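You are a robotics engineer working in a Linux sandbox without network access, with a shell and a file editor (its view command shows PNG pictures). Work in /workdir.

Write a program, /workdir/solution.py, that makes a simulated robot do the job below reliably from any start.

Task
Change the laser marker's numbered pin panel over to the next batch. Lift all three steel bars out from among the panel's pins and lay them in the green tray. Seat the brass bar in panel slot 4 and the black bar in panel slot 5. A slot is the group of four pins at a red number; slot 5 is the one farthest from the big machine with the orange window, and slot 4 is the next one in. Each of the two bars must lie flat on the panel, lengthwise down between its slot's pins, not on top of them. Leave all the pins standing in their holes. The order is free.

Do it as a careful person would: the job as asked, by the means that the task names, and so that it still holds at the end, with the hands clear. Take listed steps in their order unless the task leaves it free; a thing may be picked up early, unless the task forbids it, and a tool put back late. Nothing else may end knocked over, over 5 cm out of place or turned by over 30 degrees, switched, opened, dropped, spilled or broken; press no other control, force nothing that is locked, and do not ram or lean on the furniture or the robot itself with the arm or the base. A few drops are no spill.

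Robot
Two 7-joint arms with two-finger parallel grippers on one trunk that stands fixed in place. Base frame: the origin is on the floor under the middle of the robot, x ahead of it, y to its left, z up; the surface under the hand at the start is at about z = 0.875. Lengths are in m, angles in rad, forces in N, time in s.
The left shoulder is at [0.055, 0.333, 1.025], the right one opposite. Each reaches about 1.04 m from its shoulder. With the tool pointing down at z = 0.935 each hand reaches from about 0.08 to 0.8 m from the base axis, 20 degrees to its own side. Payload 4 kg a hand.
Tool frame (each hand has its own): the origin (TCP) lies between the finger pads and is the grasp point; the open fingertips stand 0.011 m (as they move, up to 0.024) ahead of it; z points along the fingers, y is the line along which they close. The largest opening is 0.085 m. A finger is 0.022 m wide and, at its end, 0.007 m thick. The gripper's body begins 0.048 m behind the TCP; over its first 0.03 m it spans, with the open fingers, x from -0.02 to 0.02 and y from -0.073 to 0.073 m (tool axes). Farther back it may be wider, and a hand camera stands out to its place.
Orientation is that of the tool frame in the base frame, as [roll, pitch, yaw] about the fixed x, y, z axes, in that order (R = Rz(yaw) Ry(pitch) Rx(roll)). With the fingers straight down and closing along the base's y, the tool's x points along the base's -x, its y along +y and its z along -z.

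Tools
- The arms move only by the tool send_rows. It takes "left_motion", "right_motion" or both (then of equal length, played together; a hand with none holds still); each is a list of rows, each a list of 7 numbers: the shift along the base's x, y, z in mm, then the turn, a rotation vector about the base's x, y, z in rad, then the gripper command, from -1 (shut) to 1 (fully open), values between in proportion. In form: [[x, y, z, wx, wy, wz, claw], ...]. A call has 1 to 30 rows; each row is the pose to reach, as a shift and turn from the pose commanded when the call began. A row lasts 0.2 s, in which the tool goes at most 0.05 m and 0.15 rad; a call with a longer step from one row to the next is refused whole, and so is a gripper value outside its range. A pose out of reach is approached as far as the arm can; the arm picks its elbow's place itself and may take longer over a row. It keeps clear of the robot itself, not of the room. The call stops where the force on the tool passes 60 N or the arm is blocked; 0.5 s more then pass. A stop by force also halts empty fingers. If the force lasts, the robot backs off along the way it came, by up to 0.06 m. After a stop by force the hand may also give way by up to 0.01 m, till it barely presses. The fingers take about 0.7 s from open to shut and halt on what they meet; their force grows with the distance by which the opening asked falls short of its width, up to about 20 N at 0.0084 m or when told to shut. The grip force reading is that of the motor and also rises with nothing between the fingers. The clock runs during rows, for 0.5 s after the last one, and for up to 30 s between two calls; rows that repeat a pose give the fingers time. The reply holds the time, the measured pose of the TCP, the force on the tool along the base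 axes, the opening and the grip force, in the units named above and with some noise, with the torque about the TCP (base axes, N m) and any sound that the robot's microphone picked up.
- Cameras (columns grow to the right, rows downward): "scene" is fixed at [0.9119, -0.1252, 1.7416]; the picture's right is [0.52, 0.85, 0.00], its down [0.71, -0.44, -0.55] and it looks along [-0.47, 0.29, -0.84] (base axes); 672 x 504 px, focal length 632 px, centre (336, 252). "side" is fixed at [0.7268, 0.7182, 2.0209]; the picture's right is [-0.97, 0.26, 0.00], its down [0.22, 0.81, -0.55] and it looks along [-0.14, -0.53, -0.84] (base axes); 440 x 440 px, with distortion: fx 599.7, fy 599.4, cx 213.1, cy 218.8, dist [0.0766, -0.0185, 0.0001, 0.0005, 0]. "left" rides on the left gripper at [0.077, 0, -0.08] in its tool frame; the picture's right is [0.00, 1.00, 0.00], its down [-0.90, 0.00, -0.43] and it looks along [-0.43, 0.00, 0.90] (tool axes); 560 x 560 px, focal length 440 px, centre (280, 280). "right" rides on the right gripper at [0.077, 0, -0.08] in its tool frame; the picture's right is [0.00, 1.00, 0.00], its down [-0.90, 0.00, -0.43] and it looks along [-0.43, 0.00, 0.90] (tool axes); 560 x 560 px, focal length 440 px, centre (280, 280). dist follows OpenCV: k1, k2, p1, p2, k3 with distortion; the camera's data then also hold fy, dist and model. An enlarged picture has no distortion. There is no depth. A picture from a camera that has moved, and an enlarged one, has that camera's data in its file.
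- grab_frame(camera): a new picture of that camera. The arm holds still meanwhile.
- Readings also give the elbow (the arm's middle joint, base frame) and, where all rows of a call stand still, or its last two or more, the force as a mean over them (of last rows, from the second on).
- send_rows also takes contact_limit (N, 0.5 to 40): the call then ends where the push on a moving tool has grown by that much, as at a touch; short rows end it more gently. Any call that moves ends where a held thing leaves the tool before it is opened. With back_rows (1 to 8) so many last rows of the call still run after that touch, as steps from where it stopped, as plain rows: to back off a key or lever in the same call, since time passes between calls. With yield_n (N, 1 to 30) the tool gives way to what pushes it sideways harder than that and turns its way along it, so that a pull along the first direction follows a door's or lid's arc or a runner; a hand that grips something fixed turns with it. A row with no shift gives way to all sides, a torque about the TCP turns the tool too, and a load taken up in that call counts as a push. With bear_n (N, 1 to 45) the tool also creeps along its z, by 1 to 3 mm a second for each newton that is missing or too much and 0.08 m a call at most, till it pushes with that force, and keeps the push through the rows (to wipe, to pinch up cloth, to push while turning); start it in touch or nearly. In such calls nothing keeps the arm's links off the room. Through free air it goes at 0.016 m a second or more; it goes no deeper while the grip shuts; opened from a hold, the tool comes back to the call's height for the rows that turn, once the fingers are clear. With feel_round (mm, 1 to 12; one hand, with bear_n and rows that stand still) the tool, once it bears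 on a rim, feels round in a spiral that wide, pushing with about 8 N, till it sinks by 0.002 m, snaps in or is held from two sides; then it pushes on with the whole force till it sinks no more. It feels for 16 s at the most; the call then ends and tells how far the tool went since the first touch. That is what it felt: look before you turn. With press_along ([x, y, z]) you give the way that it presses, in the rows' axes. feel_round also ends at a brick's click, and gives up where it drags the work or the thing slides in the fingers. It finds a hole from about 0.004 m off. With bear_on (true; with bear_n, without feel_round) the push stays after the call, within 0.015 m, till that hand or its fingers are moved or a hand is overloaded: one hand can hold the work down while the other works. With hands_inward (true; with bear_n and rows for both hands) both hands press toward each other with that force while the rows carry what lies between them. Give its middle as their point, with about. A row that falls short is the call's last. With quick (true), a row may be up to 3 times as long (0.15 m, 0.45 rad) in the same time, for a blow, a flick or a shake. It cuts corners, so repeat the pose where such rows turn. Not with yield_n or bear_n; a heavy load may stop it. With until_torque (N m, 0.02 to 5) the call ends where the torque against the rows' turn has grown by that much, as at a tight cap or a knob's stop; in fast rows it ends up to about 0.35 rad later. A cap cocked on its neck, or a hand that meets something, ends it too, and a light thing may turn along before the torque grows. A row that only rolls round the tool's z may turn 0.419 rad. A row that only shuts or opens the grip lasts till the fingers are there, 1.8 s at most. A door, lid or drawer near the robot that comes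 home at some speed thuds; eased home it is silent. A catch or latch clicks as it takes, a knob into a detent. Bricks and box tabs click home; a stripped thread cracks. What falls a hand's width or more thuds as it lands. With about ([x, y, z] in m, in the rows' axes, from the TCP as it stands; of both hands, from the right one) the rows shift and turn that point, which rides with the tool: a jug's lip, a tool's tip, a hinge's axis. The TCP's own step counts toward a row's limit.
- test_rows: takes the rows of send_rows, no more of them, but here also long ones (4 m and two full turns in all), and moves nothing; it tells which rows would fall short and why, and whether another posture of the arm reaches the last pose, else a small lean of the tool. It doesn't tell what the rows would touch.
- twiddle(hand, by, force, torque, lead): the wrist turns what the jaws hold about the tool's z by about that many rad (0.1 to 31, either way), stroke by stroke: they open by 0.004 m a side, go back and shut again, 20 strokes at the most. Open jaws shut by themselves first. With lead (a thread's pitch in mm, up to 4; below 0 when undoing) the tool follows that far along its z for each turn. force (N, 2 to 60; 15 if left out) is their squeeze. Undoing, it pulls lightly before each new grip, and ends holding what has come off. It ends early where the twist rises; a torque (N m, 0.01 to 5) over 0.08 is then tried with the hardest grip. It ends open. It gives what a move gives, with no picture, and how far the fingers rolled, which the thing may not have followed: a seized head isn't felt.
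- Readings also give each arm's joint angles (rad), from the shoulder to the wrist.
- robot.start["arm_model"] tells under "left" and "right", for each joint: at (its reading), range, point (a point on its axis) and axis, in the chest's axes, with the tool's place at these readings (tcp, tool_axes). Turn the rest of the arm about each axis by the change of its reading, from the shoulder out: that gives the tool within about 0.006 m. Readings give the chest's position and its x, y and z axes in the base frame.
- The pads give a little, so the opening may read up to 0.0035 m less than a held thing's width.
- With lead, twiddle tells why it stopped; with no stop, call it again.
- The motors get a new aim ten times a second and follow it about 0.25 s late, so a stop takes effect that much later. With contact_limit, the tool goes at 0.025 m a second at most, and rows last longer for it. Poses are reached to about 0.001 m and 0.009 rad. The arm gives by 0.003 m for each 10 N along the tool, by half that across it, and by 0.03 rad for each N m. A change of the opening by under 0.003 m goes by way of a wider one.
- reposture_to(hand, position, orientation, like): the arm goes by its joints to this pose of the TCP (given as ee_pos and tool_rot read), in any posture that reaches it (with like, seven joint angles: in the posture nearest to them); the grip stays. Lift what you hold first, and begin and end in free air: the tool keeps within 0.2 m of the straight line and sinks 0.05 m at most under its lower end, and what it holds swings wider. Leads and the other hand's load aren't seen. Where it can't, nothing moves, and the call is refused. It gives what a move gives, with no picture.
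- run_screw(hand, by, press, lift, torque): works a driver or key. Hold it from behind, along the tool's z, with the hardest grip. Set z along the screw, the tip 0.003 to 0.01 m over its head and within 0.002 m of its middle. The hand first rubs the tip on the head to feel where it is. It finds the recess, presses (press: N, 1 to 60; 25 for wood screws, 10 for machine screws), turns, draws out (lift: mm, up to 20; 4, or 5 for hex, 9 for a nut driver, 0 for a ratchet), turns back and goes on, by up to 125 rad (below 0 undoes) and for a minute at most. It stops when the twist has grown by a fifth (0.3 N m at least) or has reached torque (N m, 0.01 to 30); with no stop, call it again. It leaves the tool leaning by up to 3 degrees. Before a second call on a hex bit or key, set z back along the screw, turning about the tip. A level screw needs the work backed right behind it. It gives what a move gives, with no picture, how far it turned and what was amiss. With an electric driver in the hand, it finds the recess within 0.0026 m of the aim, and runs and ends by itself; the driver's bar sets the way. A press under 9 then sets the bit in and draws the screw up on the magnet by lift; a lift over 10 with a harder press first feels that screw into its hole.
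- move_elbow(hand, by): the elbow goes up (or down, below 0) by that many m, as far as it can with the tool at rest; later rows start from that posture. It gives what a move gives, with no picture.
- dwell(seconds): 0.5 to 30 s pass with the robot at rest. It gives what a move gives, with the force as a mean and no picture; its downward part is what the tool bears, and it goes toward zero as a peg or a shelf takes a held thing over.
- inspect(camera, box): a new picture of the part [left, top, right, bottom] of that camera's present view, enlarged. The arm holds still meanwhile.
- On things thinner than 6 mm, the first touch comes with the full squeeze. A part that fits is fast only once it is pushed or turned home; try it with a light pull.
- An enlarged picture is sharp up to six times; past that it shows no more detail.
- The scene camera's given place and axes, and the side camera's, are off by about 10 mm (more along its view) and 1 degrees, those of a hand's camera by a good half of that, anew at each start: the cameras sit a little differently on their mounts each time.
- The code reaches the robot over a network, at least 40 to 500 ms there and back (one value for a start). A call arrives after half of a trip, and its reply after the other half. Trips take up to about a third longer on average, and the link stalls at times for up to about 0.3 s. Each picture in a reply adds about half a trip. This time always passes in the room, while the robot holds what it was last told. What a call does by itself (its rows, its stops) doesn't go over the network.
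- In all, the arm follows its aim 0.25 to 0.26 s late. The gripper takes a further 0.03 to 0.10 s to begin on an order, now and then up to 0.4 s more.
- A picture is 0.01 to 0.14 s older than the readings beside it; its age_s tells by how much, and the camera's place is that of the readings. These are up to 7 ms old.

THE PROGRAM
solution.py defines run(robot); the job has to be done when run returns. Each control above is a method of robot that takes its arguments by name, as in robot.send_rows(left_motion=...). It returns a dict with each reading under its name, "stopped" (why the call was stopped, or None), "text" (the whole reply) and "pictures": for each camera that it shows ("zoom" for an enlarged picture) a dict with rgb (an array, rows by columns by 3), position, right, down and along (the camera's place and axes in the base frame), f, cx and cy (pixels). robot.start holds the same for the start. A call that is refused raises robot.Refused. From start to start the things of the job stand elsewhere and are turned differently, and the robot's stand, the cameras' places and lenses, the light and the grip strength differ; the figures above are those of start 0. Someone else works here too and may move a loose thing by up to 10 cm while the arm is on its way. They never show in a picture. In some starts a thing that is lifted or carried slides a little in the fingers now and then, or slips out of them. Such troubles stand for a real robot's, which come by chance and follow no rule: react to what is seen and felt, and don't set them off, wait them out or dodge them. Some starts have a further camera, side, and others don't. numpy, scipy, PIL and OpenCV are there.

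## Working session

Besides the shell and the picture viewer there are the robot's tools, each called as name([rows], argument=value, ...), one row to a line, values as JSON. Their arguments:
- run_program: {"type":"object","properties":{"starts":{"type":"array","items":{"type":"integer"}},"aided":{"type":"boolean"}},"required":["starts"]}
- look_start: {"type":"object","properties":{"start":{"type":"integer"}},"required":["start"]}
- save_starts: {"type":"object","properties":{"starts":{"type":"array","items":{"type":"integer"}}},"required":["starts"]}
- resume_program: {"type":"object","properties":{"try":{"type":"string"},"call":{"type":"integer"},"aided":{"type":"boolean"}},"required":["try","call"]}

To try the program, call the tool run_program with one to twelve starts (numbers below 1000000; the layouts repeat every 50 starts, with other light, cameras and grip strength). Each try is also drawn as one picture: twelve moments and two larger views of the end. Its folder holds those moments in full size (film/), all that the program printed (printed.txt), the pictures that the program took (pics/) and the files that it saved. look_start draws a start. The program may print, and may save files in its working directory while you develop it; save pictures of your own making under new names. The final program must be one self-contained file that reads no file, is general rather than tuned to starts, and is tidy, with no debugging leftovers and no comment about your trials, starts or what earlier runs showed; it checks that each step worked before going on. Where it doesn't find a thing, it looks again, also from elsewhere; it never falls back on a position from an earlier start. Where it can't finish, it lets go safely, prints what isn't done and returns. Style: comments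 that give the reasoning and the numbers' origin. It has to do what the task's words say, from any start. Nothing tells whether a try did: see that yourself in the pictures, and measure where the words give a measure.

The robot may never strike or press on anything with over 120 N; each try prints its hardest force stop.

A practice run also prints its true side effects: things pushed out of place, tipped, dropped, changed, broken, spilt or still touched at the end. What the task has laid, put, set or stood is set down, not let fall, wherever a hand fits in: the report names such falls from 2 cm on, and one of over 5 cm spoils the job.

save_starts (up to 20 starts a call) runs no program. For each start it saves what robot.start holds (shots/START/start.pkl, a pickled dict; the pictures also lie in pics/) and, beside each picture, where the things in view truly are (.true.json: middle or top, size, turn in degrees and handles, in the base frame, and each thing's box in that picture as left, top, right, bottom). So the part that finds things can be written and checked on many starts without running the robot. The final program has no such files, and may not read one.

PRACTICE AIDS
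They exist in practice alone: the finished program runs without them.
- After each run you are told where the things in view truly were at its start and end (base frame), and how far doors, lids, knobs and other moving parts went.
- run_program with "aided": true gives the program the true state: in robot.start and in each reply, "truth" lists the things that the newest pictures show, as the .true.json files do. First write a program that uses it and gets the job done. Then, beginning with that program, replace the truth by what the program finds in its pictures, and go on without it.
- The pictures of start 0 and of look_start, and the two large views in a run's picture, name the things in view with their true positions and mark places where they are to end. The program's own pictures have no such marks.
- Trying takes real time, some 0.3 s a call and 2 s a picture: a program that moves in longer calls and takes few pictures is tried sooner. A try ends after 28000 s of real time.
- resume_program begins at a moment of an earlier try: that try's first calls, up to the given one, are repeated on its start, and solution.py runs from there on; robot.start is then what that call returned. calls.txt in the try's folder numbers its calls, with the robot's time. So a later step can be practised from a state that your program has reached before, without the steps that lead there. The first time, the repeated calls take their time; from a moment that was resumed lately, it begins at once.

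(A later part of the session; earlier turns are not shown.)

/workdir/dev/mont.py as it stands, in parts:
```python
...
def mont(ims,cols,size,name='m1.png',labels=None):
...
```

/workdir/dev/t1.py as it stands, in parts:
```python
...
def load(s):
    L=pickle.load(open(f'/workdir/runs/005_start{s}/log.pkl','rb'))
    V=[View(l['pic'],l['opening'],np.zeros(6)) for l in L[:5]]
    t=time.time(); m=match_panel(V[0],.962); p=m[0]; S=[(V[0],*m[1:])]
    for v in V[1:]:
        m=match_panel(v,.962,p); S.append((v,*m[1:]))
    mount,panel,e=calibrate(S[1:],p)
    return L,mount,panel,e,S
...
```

```bash
cd /workdir && cat src/20_camera.py src/30_panel.py
```

```text
# ---------------------------------------------------------------- pictures

class View:
    """A picture from the hand camera. mount is how the camera really sits against its
    given place: a shift and a rotation vector, both in the camera's axes."""

    def __init__(self, picture, opening, mount):
        self.rgb = np.asarray(picture["rgb"], np.float32)
        self.focal = picture["f"]
        self.centre = np.array([picture["cx"], picture["cy"]]) - 0.5    # as pixel indices
        self.given_place = np.array(picture["position"], float)
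        self.given_axes = np.column_stack([picture[k] for k in ("right", "down", "along")])
        self.set_mount(mount)
        self.free = self._free_of_fingers(opening)

    def set_mount(self, mount):
        self.place = self.given_place + self.given_axes @ mount[:3]
        self.axes = self.given_axes @ Rotation.from_rotvec(mount[3:]).as_matrix()

    def project(self, points):
        seen = (points - self.place) @ self.axes
        return seen[..., :2] / np.maximum(seen[..., 2:], 1e-3) * self.focal + self.centre

    def on_level(self, pixels, z):
        """Where the rays through these pixels meet the height z."""
        flat = (np.reshape(pixels, (-1, 2)) - self.centre) / self.focal
        rays = np.column_stack([flat, np.ones(len(flat))]) @ self.axes.T
        return self.place + rays * (z - self.place[2]) / np.minimum(rays[:, 2:], -1e-3)

    def _free_of_fingers(self, opening):
        """A mask of the pixels that the hand's own fingers leave free."""
        sin, cos = np.sin(CAMERA_LEAN), np.cos(CAMERA_LEAN)
        camera_in_tool = np.array([[0, -cos, -sin], [1, 0, 0], [0, -sin, cos]])
        hidden = np.zeros(self.rgb.shape[:2], np.uint8)
        for box, side in itertools.product(hand_boxes(opening)[:4], (1, -1)):
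            corners = (box_corners(box) * [1, side, 1] - CAMERA) @ camera_in_tool
            pixels = self.project(self.given_place + corners @ self.given_axes.T)
            cv2.fillConvexPoly(hidden, cv2.convexHull(pixels.astype(np.int32)), 1)
        return 1.0 - cv2.dilate(hidden, np.ones((11, 11), np.uint8)).astype(np.float32)

    def from_above(self, image, frame, area, scale):
        """An image of this view redrawn on a frame's level, as if seen from straight
        above: columns along x, rows along y, scale metres a pixel."""
        size = [int(round((area[k + 1] - area[k]) / scale)) + 1 for k in (0, 2)]
        first = frame.to_base([area[0], area[2], 0]) - self.place
        seen = self.axes.T @ np.column_stack([frame.axes[:, :2] * scale, first])
        lens = np.array([[self.focal, 0, self.centre[0]], [0, self.focal, self.centre[1]],
                         [0, 0, 1]])
        return cv2.warpPerspective(image, lens @ seen, size,
                                   flags=cv2.INTER_LINEAR | cv2.WARP_INVERSE_MAP)

    def shows(self, points):
        """Which of the points are in the picture and not behind a finger."""
        column, row = np.round(self.project(points)).astype(int).T
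        rows, columns = self.free.shape
        within = (column >= 4) & (column < columns - 4) & (row >= 4) & (row < rows - 4)
        return within & (self.free[row % rows, column % columns] > 0)


# ---------------------------------------------------------------- finding the panel

def dark_spots(view):
    """The centres of small round dark spots, in pixels. The panel's empty holes stay
    under 0.3 of their surroundings' brightness in any light, unlike its shiny pins."""
    grey = view.rgb.mean(axis=2)
    wider_than_a_hole = cv2.getStructuringElement(cv2.MORPH_ELLIPSE, (31, 31))
    ground = cv2.morphologyEx(cv2.GaussianBlur(grey, (0, 0), 1), cv2.MORPH_CLOSE,
                              wider_than_a_hole)
    ratio = grey / np.maximum(ground, 1)
    count, labels, stats, _ = cv2.connectedComponentsWithStats((ratio < 0.6).astype(np.uint8))
    spots = []
    for label in range(1, count):
        x, y, width, height, size = stats[label]
        if not 8 <= size <= 500 or max(width, height) > 1.7 * min(width, height):
            continue
        if size < 0.6 * width * height or min(x, y) < 3:
            continue
        window = np.s_[y - 2:y + height + 2, x - 2:x + width + 2]
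        if ratio[window].shape != (height + 4, width + 4) or view.free[window].min() < 1:
            continue
        # Weighting the blurred rim by its darkness gives the centre to about 0.1 px.
        blob = cv2.dilate((labels[window] == label).astype(np.uint8), np.ones((3, 3), np.uint8))
        weight = np.clip((0.8 - ratio[window]) / 0.4, 0, 1) * blob
        rows, columns = np.mgrid[window]
        spots.append([np.average(columns, weights=weight), np.average(rows, weights=weight)])
    return np.reshape(spots, (-1, 2))


def red_discs(view):
    """The centres of red patches, in pixels. Glare pales the numbers' discs to pink, so
    redness counts from 0.12 above the picture's own colour cast."""
    red, green, _ = cv2.GaussianBlur(view.rgb, (0, 0), 1).transpose(2, 0, 1)
    redness = (red - green) / (red + 10)
    mask = (redness > np.median(redness) + 0.12).astype(np.uint8)
    contours, _ = cv2.findContours(mask, cv2.RETR_EXTERNAL, cv2.CHAIN_APPROX_NONE)
    circles = [cv2.minEnclosingCircle(c)[0] for c in contours if cv2.contourArea(c) > 100]
    return np.reshape(circles, (-1, 2))


def nearest(points, others):
    """For each point the index of the nearest of the others, and how far off that is."""
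    if len(others) == 0:
        return np.zeros(len(points), int), np.full(len(points), np.inf)
    distances = np.linalg.norm(points[:, None, :2] - others[None, :, :2], axis=2)
    return distances.argmin(axis=1), distances.min(axis=1)


def match_panel(view, z, expected=None):
    """Lay the panel's pattern over the spots of a view. Returns the panel's frame, the
    holes that were seen and their pixels, or None. The pattern repeats from slot to slot,
    so without an expected frame nearly all of it has to be in view."""
    pixels = dark_spots(view)
    spots, discs = view.on_level(pixels, z), view.on_level(red_discs(view), z)
    pair = HOLES[1] - HOLES[0]
    best, best_score = None, 0
    for first, second in itertools.permutations(spots, 2):
        if abs(level_distance(first, second) - pair[1]) > 0.003:
            continue
        heading = np.arctan2(*(second - first)[1::-1]) - np.pi / 2
        for hole in HOLES[::2]:
            frame = Frame(first - Frame([0, 0, 0], heading).to_base(hole), heading)
            if expected is not None and (level_distance(frame.origin, expected.origin) > 0.03
                                         or abs(wrap(heading - expected.heading)) > 10 * DEG):
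                continue
            score = ((nearest(frame.to_base(np.vstack([HOLES, SCREWS])), spots)[1] < 0.006).sum()
                     + 2 * (nearest(frame.to_base(NUMBERS), discs)[1] < 0.008).sum())
            if score > best_score:
                best, best_score = frame, score
    if best is None:
        return None
    # One pair gives the heading only roughly: refit it to all the holes that matched.
    for _ in range(2):
        index, distance = nearest(best.to_base(HOLES), spots)
        seen = distance < 0.007
        if seen.sum() < 4:
            return None
        model, found = HOLES[seen], spots[index[seen]]
        as_complex = [(p - p.mean(axis=0)) @ [1, 1j, 0] for p in (model, found)]
        heading = np.angle(np.vdot(*as_complex))
        best = Frame((found - Frame([0, 0, 0], heading).to_base(model)).mean(axis=0), heading)
    # 17 holes can't be had from four slots' worth of the pattern.
    numbers = (nearest(best.to_base(NUMBERS), discs)[1] < 0.008).sum()
    if seen.sum() < 8 or expected is None and (seen.sum() < 17 or numbers < 1):
        return None
    return best, model, pixels[index[seen]]


def calibrate(sightings, panel):
    """Fit the camera's mount and the panel's frame to (view, holes, pixels) taken from
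    different sides. Returns both and the median error in pixels."""
    def errors(values):
        frame = Frame(values[6:9], values[9])
        parts = []
        for view, holes, pixels in sightings:
            view.set_mount(values[:6])
            parts.append((view.project(frame.to_base(holes)) - pixels).ravel())
        # The mount is known to about 6 mm and 0.01 rad: a weak pull keeps the fit sane.
        return np.concatenate(parts + [values[:6] / 0.02])

    first = np.r_[np.zeros(6), panel.origin, panel.heading]
    values = least_squares(errors, first, loss="soft_l1", f_scale=0.5, x_scale=0.001).x
    return values[:6], Frame(values[6:9], values[9]), np.median(np.abs(errors(values)[:-6]))
```

```bash
cd /workdir && cat dev/aided1.py dev/t1.py dev/mont.py
```

```text
import numpy as np, pickle
from scipy.spatial.transform import Rotation as Rot
D=np.radians
UP=np.array([0,0,1.])
CORNER=np.array([-.011,0,.0247])
def hd(az): return np.array([np.cos(az),np.sin(az),0])
def tool(az,tilt):
    a=hd(az); z=np.sin(tilt)*a-np.cos(tilt)*UP; x=np.cos(tilt)*a+np.sin(tilt)*UP
    return np.column_stack([x,np.cross(z,x),z])
class Arm:
    def __init__(s,robot,h):
        s.r=robot; s.h=h; s.g=1.; s.log=[]; s.truth=[]; s.az=np.pi; s.read(robot.start)
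    def read(s,r):
        s.last=r; s.tcp=np.array(r[s.h+'_ee_pos']); s.R=Rot.from_euler('xyz',r[s.h+'_tool_rot']).as_matrix()
        s.p=s.tcp+s.R@CORNER; s.opening=r[s.h+'_opening']
        y=s.R[:,1]; az=np.arctan2(y[1],y[0])+np.pi/2
        s.az+=(az-s.az+np.pi)%(2*np.pi)-np.pi; s.tilt=np.arctan2(s.R[:,2]@hd(s.az),-s.R[2,2])
        s.truth=r.get('truth',s.truth)
    def move(s,*pts,g=None,step=.04,hold=0,tag='',**k):
        if g is not None: s.g=g
        cur=np.r_[s.p,s.az,s.tilt]; path=[]
        for q in pts:
            q=np.r_[q[0],q[1],q[2]]; d=q-cur
            n=int(max((np.linalg.norm(d[:3])+.03*np.hypot(d[3],d[4]))/step,np.hypot(d[3],d[4])/.13))+1
            path+=[cur+d*i/n for i in range(1,n+1)]; cur=q
        path+=[cur]*hold
        for i in range(0,len(path),20):
            rows=[]
            for q in path[i:i+20]:
                R=tool(q[3],q[4]); rows.append([float(v) for v in np.r_[(q[:3]-R@CORNER-s.tcp)*1000,Rot.from_matrix(R@s.R.T).as_rotvec(),s.g]])
            s.read(s.r.send_rows(**{s.h+'_motion':rows},**k))
            if s.last['stopped']: break
        e=s.p-cur[:3]; a=hd(s.az)
        print(f"{s.last['time']:6.1f} {tag:8s} z={s.p[2]:.4f} err a/c/z {e@a*1000:.1f} {np.cross(a,e)[2]*1000:.1f} {e[2]*1000:.1f} rot {np.degrees(s.az-cur[3]):.2f} {np.degrees(s.tilt-cur[4]):.2f} roll {np.degrees(s.R[2,1]):.2f} op {s.opening:.4f} gf {s.last[s.h+'_gripper_force']} F {s.last[s.h+'_wrist_force']} j {np.round(s.last[s.h+'_joint angles'],1).tolist()}",(s.last['stopped'] or '')[:90],[k+str(v) for k,v in s.last.items() if 'reach' in k or 'sound' in k or 'hear' in k])
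    def settle(s,p,az,tilt,n=3,tag='settle'):
        for i in range(n):
            if np.linalg.norm(s.p-p)<.0004: break
            s.move((p,az,tilt),hold=1,tag=tag)
    def grip(s,g):
        s.g=g; s.read(s.r.send_rows(**{s.h+'_motion':[[0,0,0,0,0,0,g]]*2}))
        print(f"{s.last['time']:6.1f} grip {g} op {s.opening} gf {s.last[s.h+'_gripper_force']} F {s.last[s.h+'_wrist_force']}",s.last['stopped'])
    def pic(s,tag,c=None,box=None):
        c=c or s.h
        r=s.r.grab_frame(camera=c) if box is None else s.r.inspect(camera=c,box=box)
        s.truth=r.get('truth',s.truth)
        s.log.append(dict(tag=tag,pic=list(r['pictures'].values())[0],truth=s.truth,tcp=s.tcp,R=s.R,opening=s.opening))
    def near(s,name,p):
        t=[t for t in s.truth if t['name']==name]
        return min(t,key=lambda t:np.linalg.norm(np.array(t.get('centre',t.get('top')))[:2]-p[:2])) if t else None
    def inhand(s,name):
        t=s.near(name,s.p)
        if t:
            e=np.array(t['centre'])-s.p; a=hd(s.az)
            print(f"       bar a/c/z {e@a*1000:.1f} {np.cross(a,e)[2]*1000:.1f} {e[2]*1000:.1f} yaw {(t['yaw']+90-np.degrees(s.az)+90)%180-90:.1f} tilt {t['tilt']}",t['centre'])
def run(robot):
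    a=Arm(robot,'right')
    try: job(robot,a)
    finally: pickle.dump(a.log,open('log.pkl','wb'))
def job(robot,a):
    l=Arm(robot,'left')
    sh=np.array([.06,.33]); b0=np.arctan2(*(l.p[:2]-sh)[::-1]); b1=D(55)
    l.move((np.r_[sh+.32*hd(b1)[:2],1.22],l.az+b1-b0,0),tag='park')
    a.read(l.last)
    T={t['name']:t for t in a.truth}
    s4=np.array(T['panel slot 4']['top']); s5=np.array(T['panel slot 5']['top']); U=hd(D(45)); V=hd(D(135)); az0=D(45)
    s4=(s4+s5-.07155*V)/2; slot=lambda n:s4+(n-4)*.07155*V
    def view(tag,c,d,az,tilt):
        R=tool(az,tilt); cam=c-R@np.array([-.43,0,.9028])*d
        a.move((cam+R@(CORNER-[.077,0,-.08]),az,tilt),hold=1,tag=tag); a.pic(tag)
    a.move((np.array([.42,-.08,1.2]),D(60),D(20)))
    view('wide',np.array([.65,.1,.96]),.45,D(35),D(45))
    c=slot(3)-.09*U
    view('cal',c,.30,az0,D(40))
    view('cal',c,.22,az0+D(50),D(45))
    view('cal',c,.22,az0-D(55),D(40))
    view('cal',slot(4.5)-.06*U,.19,az0,D(45))
    view('table',slot(3)-.32*U-.087*UP,.38,az0,D(25.5))
    Z=.992
    def pick(name,p,az,tilt,surf):
        p=np.r_[p[:2],surf]
        a.move((np.r_[a.p[:2],max(Z,a.p[2])],a.az,a.tilt),(np.r_[p[:2]-.03*hd(az)[:2],max(Z,surf+.07)],az,tilt),g=-.35,hold=1,tag='over')
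        a.pic('over')
        t=a.near(name,p)
        if np.linalg.norm(np.array(t['centre'][:2])-p[:2])>.006:
            print('MOVED',t); p[:2]=t['centre'][:2]; az+=(D(t['yaw']+90)-az+np.pi/2)%np.pi-np.pi/2
        a.move((np.r_[p[:2],a.p[2]],az,tilt),(p+.016*UP,az,tilt),hold=1,tag='hover'); a.settle(p+.016*UP,az,tilt)
        a.pic('hover'); a.inhand(name)
        a.move((p-.004*UP,az,tilt),step=.002,contact_limit=3,tag='touch')
        a.move((np.r_[p[:2],a.p[2]+.001],az,tilt),hold=1,tag='backoff')
        a.grip(-1); a.inhand(name); a.pic('gripped')
        a.move((a.p+.015*UP,az,tilt),step=.003,tag='lift'); a.inhand(name)
        a.move((np.r_[a.p[:2],Z],az,tilt),tag='lift2'); a.inhand(name)
        return az
    tray=T.get('done tray')
    for i,n in enumerate((4,3,2)):
        tilt=D(48)
        pick('steel bar',slot(n),az0,tilt,.962)
        tray=a.near('done tray',a.p) or tray
        def spot():
            ty=D(tray['yaw']); az=az0+(ty+np.pi/2-az0+np.pi/2)%np.pi-np.pi/2
            return np.array(tray['top'])+hd(ty)*(i-1)*.045,az
        p,az=spot()
        a.move((np.r_[p[:2],Z],az,tilt),tag='carry'); a.pic('tray'); a.inhand('steel bar')
        tray=a.near('done tray',a.p) or tray; p2,az=spot()
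        if np.linalg.norm(p2-p)>.005: print('TRAY MOVED',tray)
        p=p2
        if a.opening<.005: print('LOST'); a.pic('lost','scene'); continue
        a.move((np.r_[p[:2],Z],az,tilt),(p+.018*UP,az,tilt),tag='down'); a.inhand('steel bar')
        a.move((p-.005*UP,az,tilt),step=.002,contact_limit=3,tag='touch'); a.inhand('steel bar')
        a.grip(-.45); a.inhand('steel bar')
        a.move((np.r_[a.p[:2],Z],az,tilt),tag='up')
    for name,n in (('brass bar',4),('black aluminium bar',5)):
        t=T[name]; az=az0+(D(t['yaw']+90)-az0+np.pi/2)%np.pi-np.pi/2; tilt=D(46)
        pick(name,np.array(t['centre']),az,tilt,t['foot_top_z'][0])
        p=slot(n)
        a.move((np.r_[p[:2],Z],az0,tilt),(p+.014*UP,az0,tilt),hold=1,tag='carry'); a.settle(p+.013*UP,az0,tilt); a.pic('inhand'); a.inhand(name)
        if a.opening<.005: print('LOST'); a.pic('lost','scene'); continue
        a.move((p+.006*UP,az0,tilt),step=.0015,contact_limit=2.5,tag='enter'); a.inhand(name)
        a.move((p-.004*UP,az0,tilt),step=.002,contact_limit=3,tag='touch'); a.inhand(name)
        a.grip(-.45); a.inhand(name)
        a.move((np.r_[a.p[:2],Z],az0,tilt),tag='up'); a.pic('placed')
    view('final',slot(3)-.03*U,.30,az0,D(45))
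    view('finaltray',np.array(tray['top']),.3,az0,D(25.5))
import sys,pickle,time; sys.path[:0]=['/workdir','/workdir/dev']
from lib import *
from mont import mont
def load(s):
    L=pickle.load(open(f'/workdir/runs/005_start{s}/log.pkl','rb'))
    V=[View(l['pic'],l['opening'],np.zeros(6)) for l in L[:5]]
    t=time.time(); m=match_panel(V[0],.962); p=m[0]; S=[(V[0],*m[1:])]
    for v in V[1:]:
        m=match_panel(v,.962,p); S.append((v,*m[1:]))
    mount,panel,e=calibrate(S[1:],p)
    return L,mount,panel,e,S
if __name__=='__main__':
  for s in (0,20,26):
    L,mount,panel,e,S=load(s)
    print(s,[len(x[1]) for x in S],np.round(mount*1000,2),np.round(panel.origin,4),round(panel.heading/DEG,3),round(e,3),np.round(panel.to_base(SLOTS[4]),4),np.round(panel.to_base(SLOTS[5]),4))
    for sub in ([0,1,2,3,4],[1,2,3],[2,3,4],[0,2,3]):
        m2,p2,e2=calibrate([S[i] for i in sub],panel); print('   ',sub,np.round((m2-mount)*1000,2),np.round(panel.to_local(p2.to_base(SLOTS[5]))*1000-SLOTS[5]*1000,2))
  ims=[]
  L,mount,panel,e,S=load(20)
  def draw(v,fr,area,scale,pts=(),lines=()):
    im=v.from_above(v.rgb*(.6+.4*v.free[...,None]),fr,area,scale).copy()
    for p,r in pts: cv2.circle(im,(int(round((p[0]-area[0])/scale*16)),int(round((p[1]-area[2])/scale*16))),int(r/scale*16),(255,0,255),1,cv2.LINE_AA,4)
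    return im
  v=View(L[1]['pic'],L[1]['opening'],mount)
  ims.append(draw(v,panel,(-.2,.2,-.2,.2),.0006,[(p,.0005) for p in outline(PANEL_AREA,[0],.01,PANEL_CORNER)]+[(p,.005) for p in SCREWS]+[(p,.013) for p in NUMBERS]))
  v=View(L[5]['pic'],L[5]['opening'],mount); tb=Frame(panel.origin-UP*PANEL_HEIGHT,panel.heading)
  ims.append(draw(v,tb,(-.6,-.1,-.25,.25),.00075,[(p,.0005) for p in outline(TABLE_AREA,[0],.01,.03)]+[(KNOB,KNOB_RADIUS)]))
  tp=Frame(panel.origin+UP*PIN_HEIGHT,panel.heading)
  for i,n in ((28,5),(12,3),(16,2),(22,4)):
    v=View(L[i]['pic'],L[i]['opening'],mount); y=SLOTS[n][1]
    ims.append(draw(v,tp,(-.042,.042,y-.042,y+.042),.000125,[(p,.0026) for p in PINS]+[(p,.0002) for p in outline((-.035,.035,y-.0065,y+.0065),[0],.004)]))
  mont(ims,3,660)
import cv2,numpy as np
def mont(ims,cols,size,name='m1.png',labels=None):
    o=[]
    for i,im in enumerate(ims):
        if im.ndim==2: im=np.dstack([im]*3)
        s=size/max(im.shape[:2]); im=cv2.resize(np.ascontiguousarray(im[:,:,::-1]).astype(np.uint8),None,fx=s,fy=s,interpolation=cv2.INTER_AREA if s<1 else cv2.INTER_CUBIC)
        c=np.zeros((size,size,3),np.uint8); c[:im.shape[0],:im.shape[1]]=im[:size,:size]
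        if labels: cv2.putText(c,str(labels[i]),(3,16),0,.5,(0,0,0),3); cv2.putText(c,str(labels[i]),(3,16),0,.5,(0,255,255),1)
        o.append(c)
    while len(o)%cols: o.append(o[0]*0)
    cv2.imwrite('/workdir/'+name,np.vstack([np.hstack(o[i:i+cols]) for i in range(0,len(o),cols)]))
```

```bash
cd /workdir && ls shots/0 shots/0/pics && cat shots/0/pics/000_scene.true.json | head -150 && cat summ.py && cat runs/005_start20/printed.txt | cut -c1-220 | head -80
```

```text
shots/0:
pics
start.pkl

shots/0/pics:
000_left.json
000_left.png
000_left.true.json
000_right.json
000_right.png
000_right.true.json
000_scene.json
000_scene.png
000_scene.true.json
000_side.json
000_side.png
000_side.true.json
{"time_s": 0.0, "things": [{"name": "steel bar", "centre": [0.69, 0.215, 0.965], "size": [0.013, 0.07, 0.006], "yaw": 135.0, "tilt": 0, "foot_top_z": [0.962, 0.968], "box": [440, 329, 494, 350]}, {"name": "done tray", "top": [0.359, -0.011, 0.879], "size": [0.182, 0.092], "yaw": -97.0}, {"name": "brass bar", "centre": [0.474, 0.049, 0.878], "size": [0.013, 0.07, 0.006], "yaw": 135.0, "tilt": 0, "foot_top_z": [0.875, 0.881], "box": [263, 297, 309, 315]}, {"name": "panel slot 4", "top": [0.687, 0.212, 0.962], "size": [0.015, 0.078], "yaw": 135.0}, {"name": "black aluminium bar", "centre": [0.544, -0.021, 0.88], "size": [0.013, 0.07, 0.006], "yaw": 135.0, "tilt": 0, "foot_top_z": [0.877, 0.883], "box": [243, 355, 291, 374]}, {"name": "panel slot 5", "top": [0.636, 0.262, 0.962], "size": [0.015, 0.078], "yaw": 135.0}, {"name": "steel bar", "centre": [0.737, 0.161, 0.965], "size": [0.013, 0.07, 0.006], "yaw": 135.0, "tilt": 0, "foot_top_z": [0.962, 0.968], "box": [429, 377, 485, 399]}, {"name": "steel bar", "centre": [0.788, 0.111, 0.965], "size": [0.013, 0.07, 0.006], "yaw": 135.0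, "tilt": 0, "foot_top_z": [0.962, 0.968], "box": [420, 430, 479, 454]}, {"name": "marked-parts tray", "centre": [0.359, -0.011, 0.881], "size": [0.19, 0.1, 0.012], "yaw": -97.0, "tilt": 0, "foot_top_z": [0.875, 0.887], "box": [152, 224, 284, 315]}, {"name": "locating pin", "centre": [0.61, 0.251, 0.963], "size": [0.006, 0.006, 0.017], "yaw": 135.0, "tilt": 0, "foot_top_z": [0.954, 0.971]}, {"name": "locating pin", "centre": [0.625, 0.236, 0.963], "size": [0.006, 0.006, 0.017], "yaw": 135.0, "tilt": 0, "foot_top_z": [0.954, 0.971]}, {"name": "locating pin", "centre": [0.647, 0.288, 0.963], "size": [0.006, 0.006, 0.017], "yaw": 135.0, "tilt": 0, "foot_top_z": [0.954, 0.971]}, {"name": "locating pin", "centre": [0.662, 0.273, 0.963], "size": [0.006, 0.006, 0.017], "yaw": 135.0, "tilt": 0, "foot_top_z": [0.954, 0.971]}, {"name": "locating pin", "centre": [0.661, 0.201, 0.963], "size": [0.006, 0.006, 0.017], "yaw": 135.0, "tilt": 0, "foot_top_z": [0.954, 0.971]}, {"name": "locating pin", "centre": [0.676, 0.186, 0.963], "size": [0.006, 0.006, 0.017], "yaw": 135.0, "tilt": 0, "foot_top_z": [0.954, 0.971]}, {"name": "locating pin", "centre": [0.698, 0.238, 0.963], "size": [0.006, 0.006, 0.017], "yaw": 135.0, "tilt": 0, "foot_top_z": [0.954, 0.971]}]}import pickle,json,glob,sys
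for s in range(30):
    d=pickle.load(open(f'shots/{s}/start.pkl','rb'))
    th={}
    for f in glob.glob(f'shots/{s}/pics/*.true.json'):
        for t in json.load(open(f))['things']:
            th[(t['name'],tuple(t.get('centre',t.get('top',[0]))))]=t
    print('==',s,'side' in d['pictures'],d['left_ee_pos'],d['right_ee_pos'])
    o=[]
    for k in sorted(th):
        t=th[k]
        if 'pin' in k[0] or k[0]=='done tray': continue
        o.append(f"{k[0][:12]}{k[1]} {t.get('yaw')}"+(f" T{t['tilt']}" if t.get('tilt') else ''))
    print('   ','; '.join(o))
   3.0 park     z=1.2200 err a/c/z 1.6 0.0 -0.0 rot 0.07 0.17 roll 0.09 op 0.0853 gf 0.1 F [1.0, 0.3, -0.7] j [-2.0, 0.4, -1.8, 1.2, 0.4, 2.0, 2.4]  []
   7.0          z=1.1994 err a/c/z -1.1 0.8 -0.6 rot 0.21 -0.23 roll 0.03 op 0.0850 gf 0.0 F [-0.9, 0.4, 0.0] j [0.6, 0.1, 0.2, 1.2, -0.2, 1.5, 0.6]  []
   8.9 wide     z=1.2501 err a/c/z 0.3 -0.4 2.2 rot -0.17 -0.02 roll 0.06 op 0.0850 gf 0.2 F [0.1, 0.1, -0.2] j [0.8, 0.1, 0.1, 1.3, 0.0, 1.0, -0.0]  []
  11.4 cal      z=1.1128 err a/c/z -0.0 -0.2 -2.9 rot 0.02 0.34 roll -0.11 op 0.0850 gf 0.1 F [0.0, -0.4, 0.2] j [0.5, 0.6, 0.1, 1.0, -0.4, 0.9, 0.5]  []
  14.3 cal      z=1.0445 err a/c/z 1.5 9.9 11.4 rot -7.37 -0.59 roll 0.27 op 0.0850 gf 0.0 F [-0.5, -0.3, 0.5] j [0.2, 1.2, -0.0, 0.1, -0.7, 1.6, 1.2]  ['right hand out of reach, approached as far as the arm canrow 7 (ro
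  18.7 cal      z=1.0382 err a/c/z 0.8 -0.6 0.1 rot -0.11 0.22 roll -0.24 op 0.0850 gf 0.0 F [0.2, 0.6, 0.2] j [1.1, 1.0, 1.0, 0.7, -0.3, 1.2, -0.8]  []
  21.4 cal      z=1.0067 err a/c/z -0.0 0.5 1.9 rot 0.11 -0.37 roll 0.27 op 0.0850 gf 0.2 F [-0.1, -0.2, -0.1] j [0.8, 0.6, 0.3, 1.3, -0.6, 0.5, 0.6]  []
  24.1 table    z=1.1224 err a/c/z -0.5 -1.3 -0.2 rot -0.15 0.40 roll -0.08 op 0.0850 gf 0.1 F [-0.4, 0.2, 1.2] j [0.6, 0.3, 0.4, 1.3, -0.4, 1.2, 0.6]  []
  27.4 over     z=1.0304 err a/c/z 0.2 -0.2 -1.6 rot 0.22 -0.39 roll -0.02 op 0.0274 gf 0.1 F [0.7, 0.2, 0.8] j [0.7, 0.8, 0.3, 0.9, -0.6, 0.6, 0.5]  []
  29.1 hover    z=0.9787 err a/c/z -0.7 1.5 0.7 rot -0.24 0.13 roll -0.06 op 0.0278 gf 0.1 F [0.7, -0.8, -0.2] j [0.7, 0.9, 0.3, 0.9, -0.6, 0.6, 0.5]  []
  30.1 settle   z=0.9780 err a/c/z 0.4 -0.7 0.0 rot -0.16 0.13 roll -0.14 op 0.0278 gf 0.0 F [-0.3, 0.1, -0.4] j [0.7, 0.9, 0.3, 0.9, -0.6, 0.6, 0.5]  []
  31.2 settle   z=0.9771 err a/c/z -0.7 -0.5 -0.9 rot 0.33 -0.33 roll 0.25 op 0.0274 gf 0.1 F [0.5, 0.2, 0.6] j [0.7, 0.9, 0.3, 0.9, -0.6, 0.6, 0.5]  []
  32.2 settle   z=0.9789 err a/c/z 0.3 0.8 0.9 rot -0.24 0.07 roll -0.06 op 0.0278 gf 0.0 F [0.5, -0.5, 0.1] j [0.7, 0.9, 0.3, 0.9, -0.6, 0.6, 0.5]  []
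       bar a/c/z 3.5 0.0 -13.9 yaw 0.2 tilt 0 [0.76, 0.215, 0.965]
  35.6 touch    z=0.9618 err a/c/z 0.6 -0.3 3.8 rot -0.13 0.41 roll -0.06 op 0.0276 gf 0.0 F [-0.4, 0.8, 0.6] j [0.7, 0.9, 0.3, 0.9, -0.6, 0.5, 0.6] stopped in row 11 (right hand): the force on the tool changed by as muc
  36.6 backoff  z=0.9627 err a/c/z -0.1 -0.5 -0.1 rot 0.39 -0.39 roll -0.06 op 0.0280 gf 0.0 F [0.4, -0.2, -0.1] j [0.7, 0.9, 0.3, 0.9, -0.6, 0.6, 0.5]  []
  37.9 grip -1 op 0.0128 gf 30.4 F [-0.1, 0.4, -0.3] None
       bar a/c/z 3.7 -0.4 3.3 yaw -0.4 tilt 0 [0.761, 0.214, 0.966]
  40.1 lift     z=0.9778 err a/c/z 0.2 -0.2 0.1 rot -0.16 -0.10 roll 0.33 op 0.0128 gf 29.8 F [0.5, -0.4, -0.5] j [0.7, 0.9, 0.3, 0.9, -0.6, 0.6, 0.5]  []
       bar a/c/z 3.5 -0.2 2.2 yaw 0.2 tilt 0 [0.761, 0.214, 0.98]
  41.0 lift2    z=0.9900 err a/c/z -0.5 0.3 -2.0 rot -0.13 0.13 roll -0.06 op 0.0132 gf 0.2 F [0.4, -0.7, -1.3] j [0.7, 0.9, 0.3, 0.8, -0.6, 0.6, 0.5]  []
       bar a/c/z -0.2 0.9 -14.0 yaw 8.1 tilt 68 [0.757, 0.212, 0.976]
  42.2 carry    z=0.9904 err a/c/z 383.2 -79.2 -1.6 rot 59.99 0.30 roll -0.06 op 0.0000 gf 24.1 F [0.2, 0.4, 0.0] j [0.7, 0.9, 0.2, 0.8, -0.5, 0.6, 0.5] stopped in row 1 (right hand): the held thing left the tool; the co
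       bar a/c/z -0.0 2.3 -21.4 yaw 13.0 tilt 90 [0.756, 0.214, 0.969]
LOST
  44.3 over     z=1.0332 err a/c/z -1.4 -0.7 1.2 rot -0.26 -0.27 roll 0.06 op 0.0277 gf 0.1 F [0.5, -0.6, -0.5] j [0.6, 0.9, 0.2, 0.8, -0.5, 0.7, 0.6]  []
  46.0 hover    z=0.9751 err a/c/z -0.2 0.2 -2.9 rot 0.14 0.19 roll -0.25 op 0.0277 gf 0.0 F [0.1, -1.0, -0.6] j [0.5, 1.0, 0.1, 0.8, -0.5, 0.6, 0.6]  []
  47.1 settle   z=0.9782 err a/c/z -0.1 0.3 0.2 rot 0.25 -0.10 roll 0.06 op 0.0277 gf 0.0 F [0.0, -0.1, -0.4] j [0.6, 1.0, 0.1, 0.7, -0.5, 0.7, 0.6]  []
       bar a/c/z -0.3 -0.1 -13.2 yaw -0.3 tilt 0 [0.808, 0.161, 0.965]
  50.2 touch    z=0.9617 err a/c/z 0.9 0.3 3.7 rot -0.22 0.01 roll 0.02 op 0.0277 gf 0.4 F [-1.2, -0.6, 3.1] j [0.6, 1.0, 0.1, 0.8, -0.5, 0.6, 0.6]  []
  51.3 backoff  z=0.9617 err a/c/z 0.5 0.1 -1.0 rot -0.22 0.01 roll 0.02 op 0.0277 gf 0.5 F [0.3, 1.4, 2.6] j [0.6, 1.0, 0.1, 0.8, -0.5, 0.6, 0.6]  []
  52.8 grip -1 op 0.0127 gf 29.7 F [-0.2, 0.5, 2.5] None
       bar a/c/z 0.1 -0.3 2.7 yaw -0.3 tilt 0 [0.809, 0.161, 0.965]
  54.9 lift     z=0.9750 err a/c/z 0.3 0.0 -2.3 rot -0.33 0.01 roll 0.02 op 0.0127 gf 30.1 F [-0.8, 0.1, -1.1] j [0.6, 1.0, 0.1, 0.8, -0.5, 0.6, 0.6]  []
       bar a/c/z -0.3 -0.4 3.0 yaw 0.3 tilt 0 [0.809, 0.161, 0.978]
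  55.9 lift2    z=0.9913 err a/c/z -0.3 -0.2 -0.7 rot 0.16 0.01 roll -0.06 op 0.0127 gf 29.4 F [-0.3, -0.4, -0.2] j [0.6, 1.0, 0.2, 0.7, -0.5, 0.7, 0.5]  []
       bar a/c/z 0.0 -0.2 3.7 yaw -0.2 tilt 0 [0.809, 0.161, 0.995]
  60.5 carry    z=0.9925 err a/c/z 1.0 0.6 0.5 rot 0.01 -0.50 roll -0.02 op 0.0127 gf 29.3 F [-0.4, 0.7, -0.2] j [2.1, 0.6, 1.4, 2.0, 0.3, 0.7, -1.4]  []
       bar a/c/z -0.0 -0.3 3.5 yaw -0.0 tilt 1 [0.42, -0.046, 0.996]
  63.5 down     z=0.8975 err a/c/z 0.2 -0.9 0.5 rot 0.01 0.30 roll -0.02 op 0.0127 gf 29.9 F [-0.1, -0.6, -0.9] j [1.8, 0.6, 0.9, 2.1, 0.7, 0.5, -2.0]  []
       bar a/c/z 0.1 -0.1 2.5 yaw -0.0 tilt 0 [0.419, -0.047, 0.9]
  66.5 touch    z=0.8788 err a/c/z -0.9 -0.7 4.8 rot -0.10 0.30 roll -0.02 op 0.0127 gf 29.5 F [0.2, -0.3, 0.6] j [1.8, 0.7, 0.8, 2.1, 0.8, 0.5, -2.1] stopped in row 12 (right hand): the force on the tool changed by as m
       bar a/c/z -0.0 0.4 3.2 yaw 0.1 tilt 0 [0.418, -0.046, 0.882]
  67.7 grip -0.45 op 0.024 gf 0.0 F [-0.2, 0.6, 0.9] None
       bar a/c/z -0.6 -0.2 3.6 yaw 0.0 tilt 0 [0.418, -0.046, 0.882]
  69.0 up       z=0.9927 err a/c/z -0.4 0.9 0.7 rot 0.07 -0.22 roll 0.14 op 0.0240 gf 0.0 F [0.7, -0.4, -0.1] j [1.8, 0.4, 0.8, 2.0, 0.8, 0.8, -1.8]  []
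  72.7 over     z=1.0307 err a/c/z -1.3 -0.6 -1.3 rot -0.24 0.19 roll -0.06 op 0.0282 gf 0.1 F [0.1, -0.4, 1.0] j [0.2, 1.0, -0.6, 0.6, 0.3, 0.8, 0.3]  []
  74.5 hover    z=0.9793 err a/c/z -0.9 0.7 1.3 rot -0.03 0.07 roll -0.25 op 0.0282 gf 0.0 F [0.1, 0.2, 0.2] j [0.3, 1.1, -0.6, 0.5, 0.3, 0.8, 0.3]  []
  75.6 settle   z=0.9776 err a/c/z 0.3 -0.3 -0.4 rot -0.03 0.01 roll -0.25 op 0.0282 gf 0.0 F [0.6, 0.3, 0.5] j [0.3, 1.1, -0.6, 0.5, 0.3, 0.8, 0.3]  []
  76.7 settle   z=0.9788 err a/c/z -0.1 -0.0 0.8 rot -0.04 0.02 roll 0.48 op 0.0282 gf 0.1 F [0.5, 0.0, -0.1] j [0.3, 1.1, -0.6, 0.5, 0.3, 0.7, 0.3]  []
  77.7 settle   z=0.9774 err a/c/z 0.3 -0.3 -0.6 rot -0.14 -0.10 roll -0.25 op 0.0282 gf 0.1 F [-0.8, -0.3, 0.3] j [0.3, 1.1, -0.6, 0.5, 0.3, 0.8, 0.3]  []
       bar a/c/z 0.1 0.6 -12.4 yaw 0.1 tilt 0 [0.859, 0.111, 0.965]
  80.6 touch    z=0.9618 err a/c/z 0.9 0.4 3.8 rot 0.30 0.30 roll 0.02 op 0.0282 gf 0.1 F [-0.9, -0.4, 2.8] j [0.3, 1.1, -0.6, 0.6, 0.3, 0.7, 0.3]  []
  81.7 backoff  z=0.9617 err a/c/z 0.2 0.1 -1.1 rot -0.18 -0.22 roll -0.02 op 0.0282 gf 0.1 F [0.5, 0.7, 3.0] j [0.3, 1.1, -0.6, 0.6, 0.3, 0.7, 0.3]  []
  83.3 grip -1 op 0.0128 gf 29.5 F [-1.5, 0.5, 4.4] None
       bar a/c/z 0.0 -0.2 3.8 yaw 0.2 tilt 0 [0.859, 0.11, 0.966]
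  85.4 lift     z=0.9734 err a/c/z -0.4 0.6 -3.8 rot -0.13 -0.50 roll -0.06 op 0.0128 gf 29.5 F [-0.4, 0.9, -0.1] j [0.3, 1.1, -0.6, 0.5, 0.3, 0.8, 0.3]  []
       bar a/c/z 0.4 0.6 3.6 yaw 0.1 tilt 0 [0.858, 0.111, 0.977]
  87.0 lift2    z=0.9931 err a/c/z -1.0 -2.2 1.1 rot 0.19 0.30 roll 0.02 op 0.0128 gf 29.2 F [0.5, -0.8, -0.3] j [0.3, 1.1, -0.6, 0.5, 0.3, 0.8, 0.3]  []
       bar a/c/z -0.0 -0.1 2.9 yaw -0.2 tilt 0 [0.859, 0.108, 0.996]
  91.4 carry    z=0.9910 err a/c/z 0.6 2.5 -1.0 rot 0.17 0.01 roll -0.21 op 0.0128 gf 30.1 F [0.3, -0.9, -0.2] j [2.2, 0.4, 1.3, 2.1, 0.6, 0.7, -1.6]  []
       bar a/c/z 0.4 0.3 3.0 yaw -0.2 tilt 0 [0.409, -0.087, 0.994]
  93.7 down     z=0.8947 err a/c/z -1.5 -0.0 -2.3 rot 0.11 0.01 roll 0.25 op 0.0128 gf 29.3 F [-0.2, -0.2, 0.0] j [2.0, 0.6, 1.1, 2.2, 0.7, 0.4, -2.0]  []
       bar a/c/z 0.1 0.2 3.3 yaw -0.1 tilt 0 [0.406, -0.089, 0.898]
  96.8 touch    z=0.8788 err a/c/z 0.2 1.0 4.8 rot 0.10 -0.10 roll -0.25 op 0.0128 gf 29.8 F [1.0, -0.4, 0.8] j [1.9, 0.6, 0.9, 2.3, 0.9, 0.4, -2.2] stopped in row 11 (right hand): the force on the tool changed by as muc
       bar a/c/z 0.3 -0.4 3.2 yaw -0.1 tilt 0 [0.408, -0.089, 0.882]
  98.8 grip -0.45 op 0.0236 gf 0.1 F [0.6, 0.8, 1.7] None
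       bar a/c/z 0.2 0.1 3.6 yaw -0.1 tilt 0 [0.408, -0.089, 0.882]
 100.1 up       z=0.9895 err a/c/z -0.0 -1.5 -2.5 rot -0.18 -0.21 roll 0.25 op 0.0239 gf 0.1 F [-0.3, 0.2, -0.2] j [2.0, 0.3, 0.9, 2.1, 0.8, 0.8, -1.9]  []
 103.8 over     z=0.9940 err a/c/z 0.0 -0.6 2.0 rot 0.03 0.18 roll 0.06 op 0.0281 gf 0.1 F [-0.8, 0.4, 1.4] j [0.1, 0.3, -0.6, 2.0, 0.6, 0.1, -0.3]  []
 105.7 hover    z=0.8923 err a/c/z 1.5 1.6 1.3 rot 0.03 0.18 roll 0.06 op 0.0281 gf 0.1 F [-0.6, 0.5, -0.1] j [0.5, 0.5, -0.1, 2.0, 0.5, -0.2, -0.4]  []
 106.7 settle   z=0.8900 err a/c/z -0.2 -0.1 -1.0 rot -0.04 -0.11 roll -0.26 op 0.0281 gf 0.2 F [-0.1, 0.4, 0.4] j [0.5, 0.5, -0.1, 2.0, 0.5, -0.2, -0.4]  []
 107.8 settle   z=0.8921 err a/c/z -0.0 0.1 1.1 rot 0.03 0.12 roll 0.06 op 0.0281 gf 0.1 F [0.0, -0.4, 0.3] j [0.5, 0.5, -0.1, 2.0, 0.5, -0.2, -0.4]  []
 108.8 settle   z=0.8911 err a/c/z -0.2 0.0 0.1 rot 0.03 0.12 roll 0.06 op 0.0281 gf 0.2 F [0.7, -0.1, 0.2] j [0.5, 0.5, -0.1, 2.0, 0.5, -0.2, -0.4]  []
       bar a/c/z 0.2 -0.0 -13.1 yaw -0.0 tilt 0 [0.544, 0.049, 0.878]
 112.0 touch    z=0.8743 err a/c/z -1.1 -0.4 3.3 rot -0.04 -0.22 roll -0.26 op 0.0281 gf 0.1 F [-0.6, 0.1, -0.1] j [0.6, 0.6, -0.0, 2.0, 0.5, -0.3, -0.4] stopped in row 11 (right hand): the force on the tool changed by a
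 113.0 backoff  z=0.8751 err a/c/z 0.5 -0.4 -0.1 rot 0.03 0.07 roll 0.06 op 0.0281 gf 0.0 F [-0.8, -0.9, -0.2] j [0.6, 0.6, -0.0, 2.0, 0.5, -0.3, -0.3]  []
 114.3 grip -1 op 0.0127 gf 30.0 F [-0.3, 0.0, 0.6] None
       bar a/c/z 0.1 -0.2 2.7 yaw -0.0 tilt 0 [0.545, 0.049, 0.878]
 116.4 lift     z=0.8912 err a/c/z -0.3 0.2 0.8 rot 0.03 0.18 roll 0.06 op 0.0127 gf 29.9 F [-0.2, 0.0, -0.2] j [0.5, 0.5, -0.1, 2.0, 0.5, -0.2, -0.4]  []
```

View /workdir/start0/pics/000_scene.png

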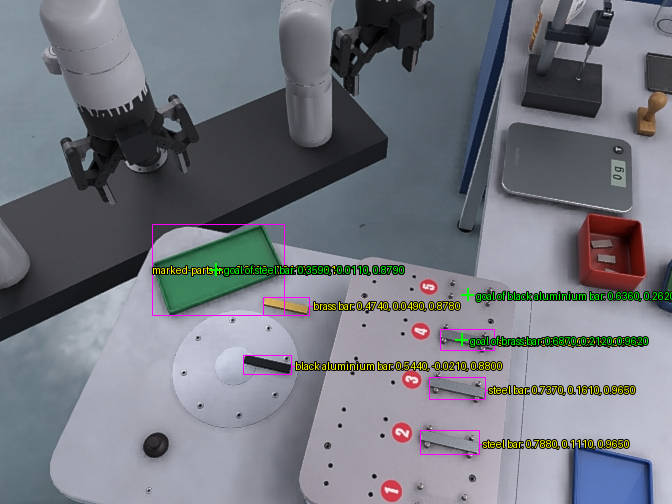

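View /workdir/m1.png

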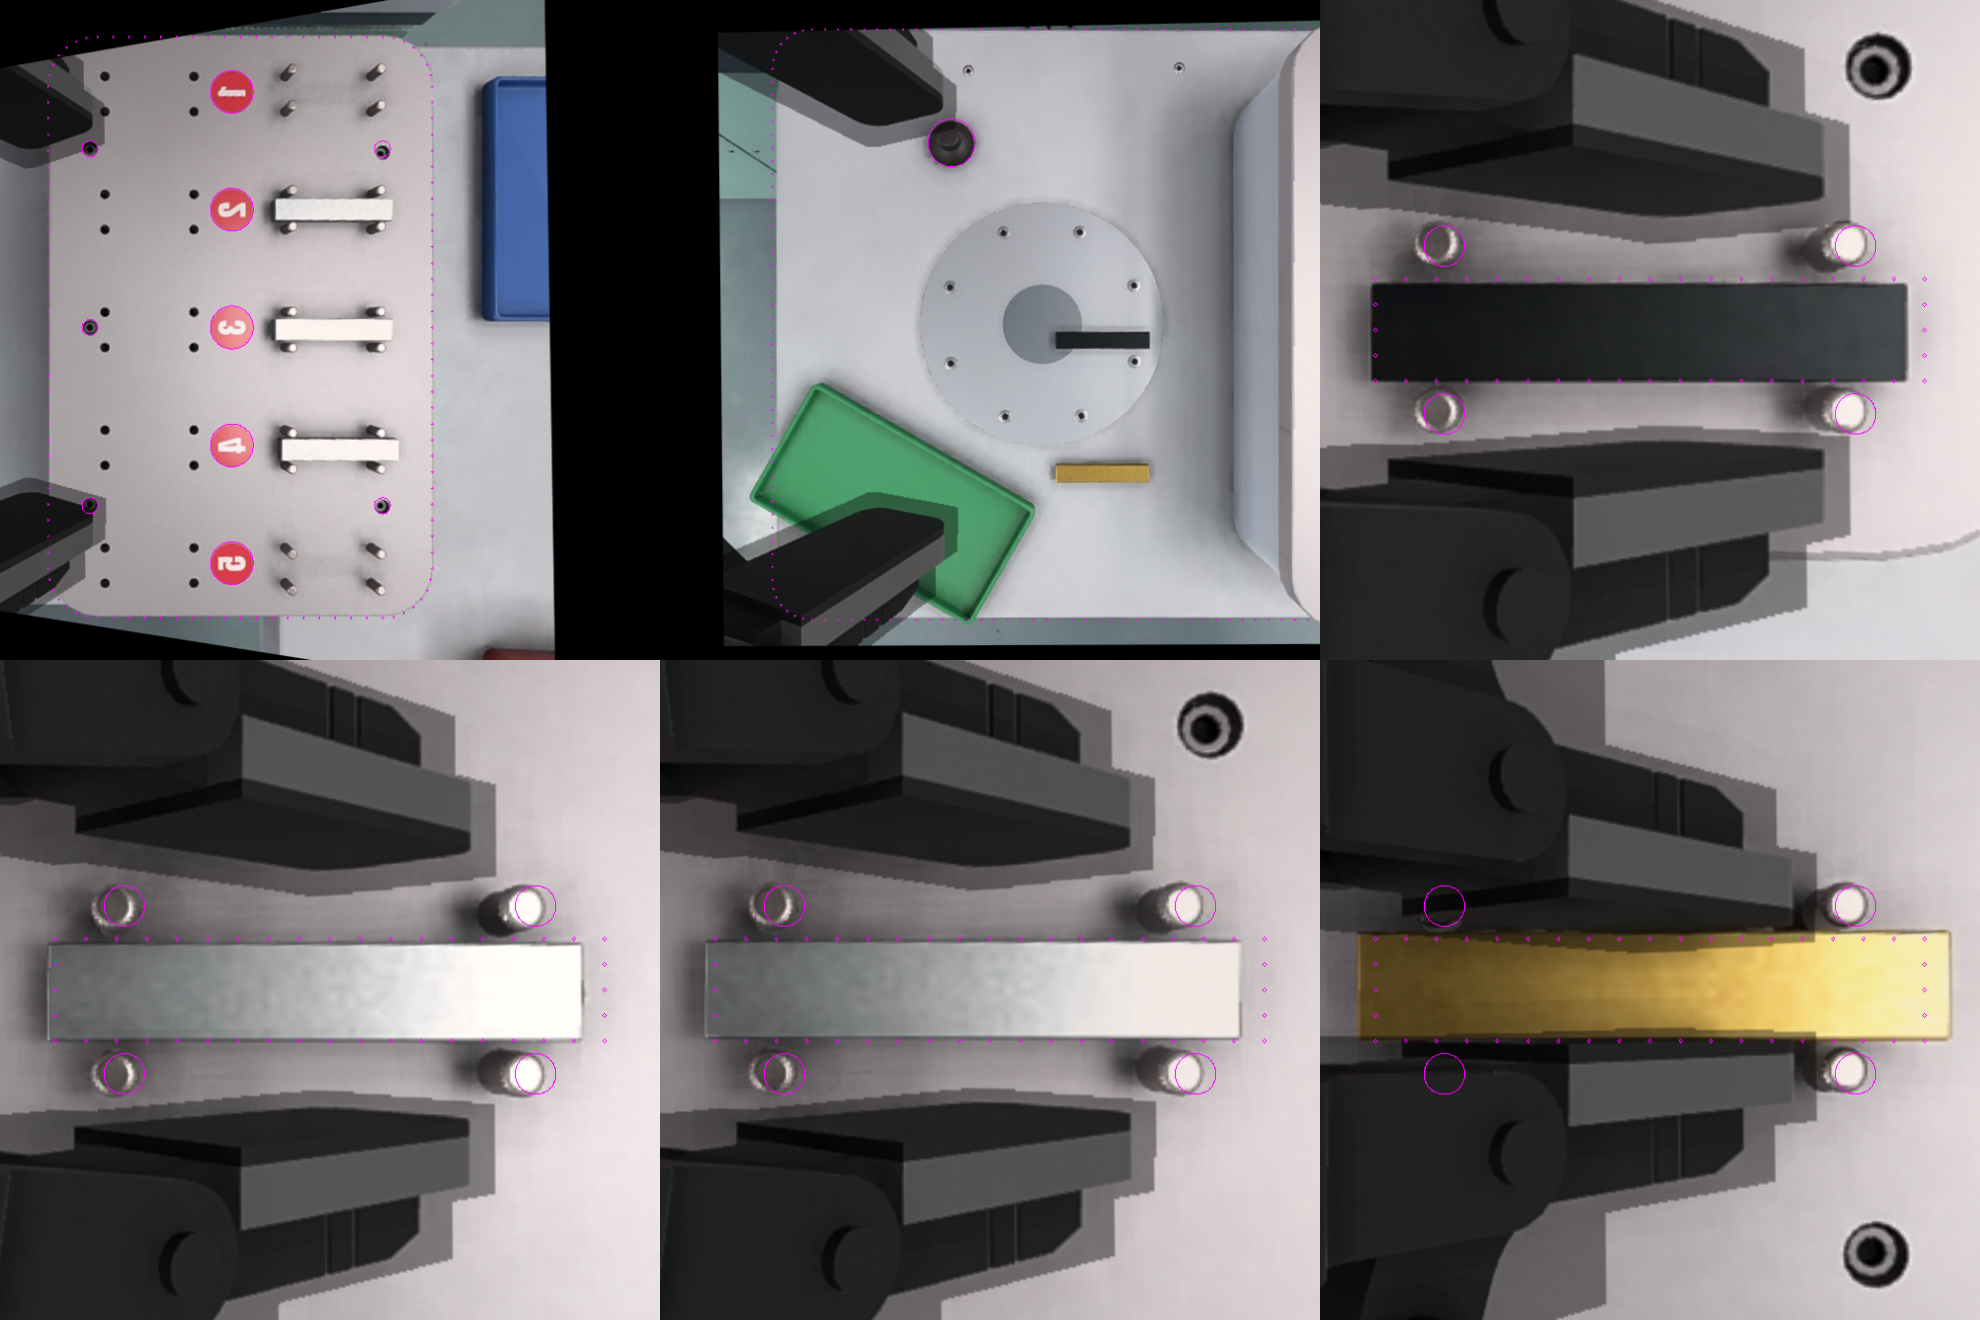

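```bash
cd /workdir && cat > dev/t2.py <<'E'
import sys,pickle; sys.path[:0]=['/workdir','/workdir/dev']
from mont import mont
import numpy as np
ims=[];lab=[]
for s in range(30):
    d=pickle.load(open(f'shots/{s}/start.pkl','rb'))
    if 'side' in d['pictures'] and len(ims)<2: ims.append(d['pictures']['side']['rgb']); lab.append(f'side {s}')
for s in (0,20):
    L=pickle.load(open(f'runs/005_start{s}/log.pkl','rb'))
    for i in (0,3): ims.append(L[i]['pic']['rgb']); lab.append(f'{s} {i}')
mont(ims,3,560,labels=lab)
E
python3 dev/t2.py; python3 - <<'E'
import pickle,numpy as np
d=pickle.load(open('/workdir/shots/0/start.pkl','rb'))
print([k for k in d]); print(d['arm_model']['right'])
E
```

```text
['stopped', 'text', 'time', 'left_ee_pos', 'left_tool_rot', 'left_wrist_force', 'left_wrist_torque', 'left_opening', 'left_gripper_force', 'left_joint angles', 'left_elbow', 'right_ee_pos', 'right_tool_rot', 'right_wrist_force', 'right_wrist_torque', 'right_opening', 'right_gripper_force', 'right_joint angles', 'right_elbow', 'chest position', 'chest axes', 'pictures', 'arm_model']
{'at': [0.64054, 0.22672, -0.08186, 1.25908, 0.0178, 1.65614, 2.42391], 'range': [[-3.05433, 3.05433], [-2.19911, 2.19911], [-3.05433, 3.05433], [0.03491, 2.53073], [-3.05433, 3.05433], [-2.04204, 2.04204], [-3.05433, 3.05433]], 'point': [[0.06, -0.33, -0.1284], [0.0632, -0.3343, 0.0], [0.1049, -0.3112, 0.205], [0.1386, -0.2781, 0.4101], [0.2907, -0.1366, 0.4281], [0.3701, -0.067, 0.4372], [0.37, -0.0668, 0.2697]], 'axis': [[0.0, 0.0, 1.0], [-0.5976, 0.8018, 0.0], [-0.1802, -0.1343, -0.9744], [-0.6594, 0.7516, 0.0184], [-0.75, -0.6559, -0.0857], [-0.6583, 0.7527, 0.0006], [0.0, -0.0007, 1.0]], 'slides': [False, False, False, False, False, False, False], 'tcp': [0.37, -0.0667, 0.1277], 'tool_axes':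 [[-1.0, -0.0009, 0.0], [-0.0009, 1.0, 0.0007], [0.0, 0.0007, -1.0]]}
```

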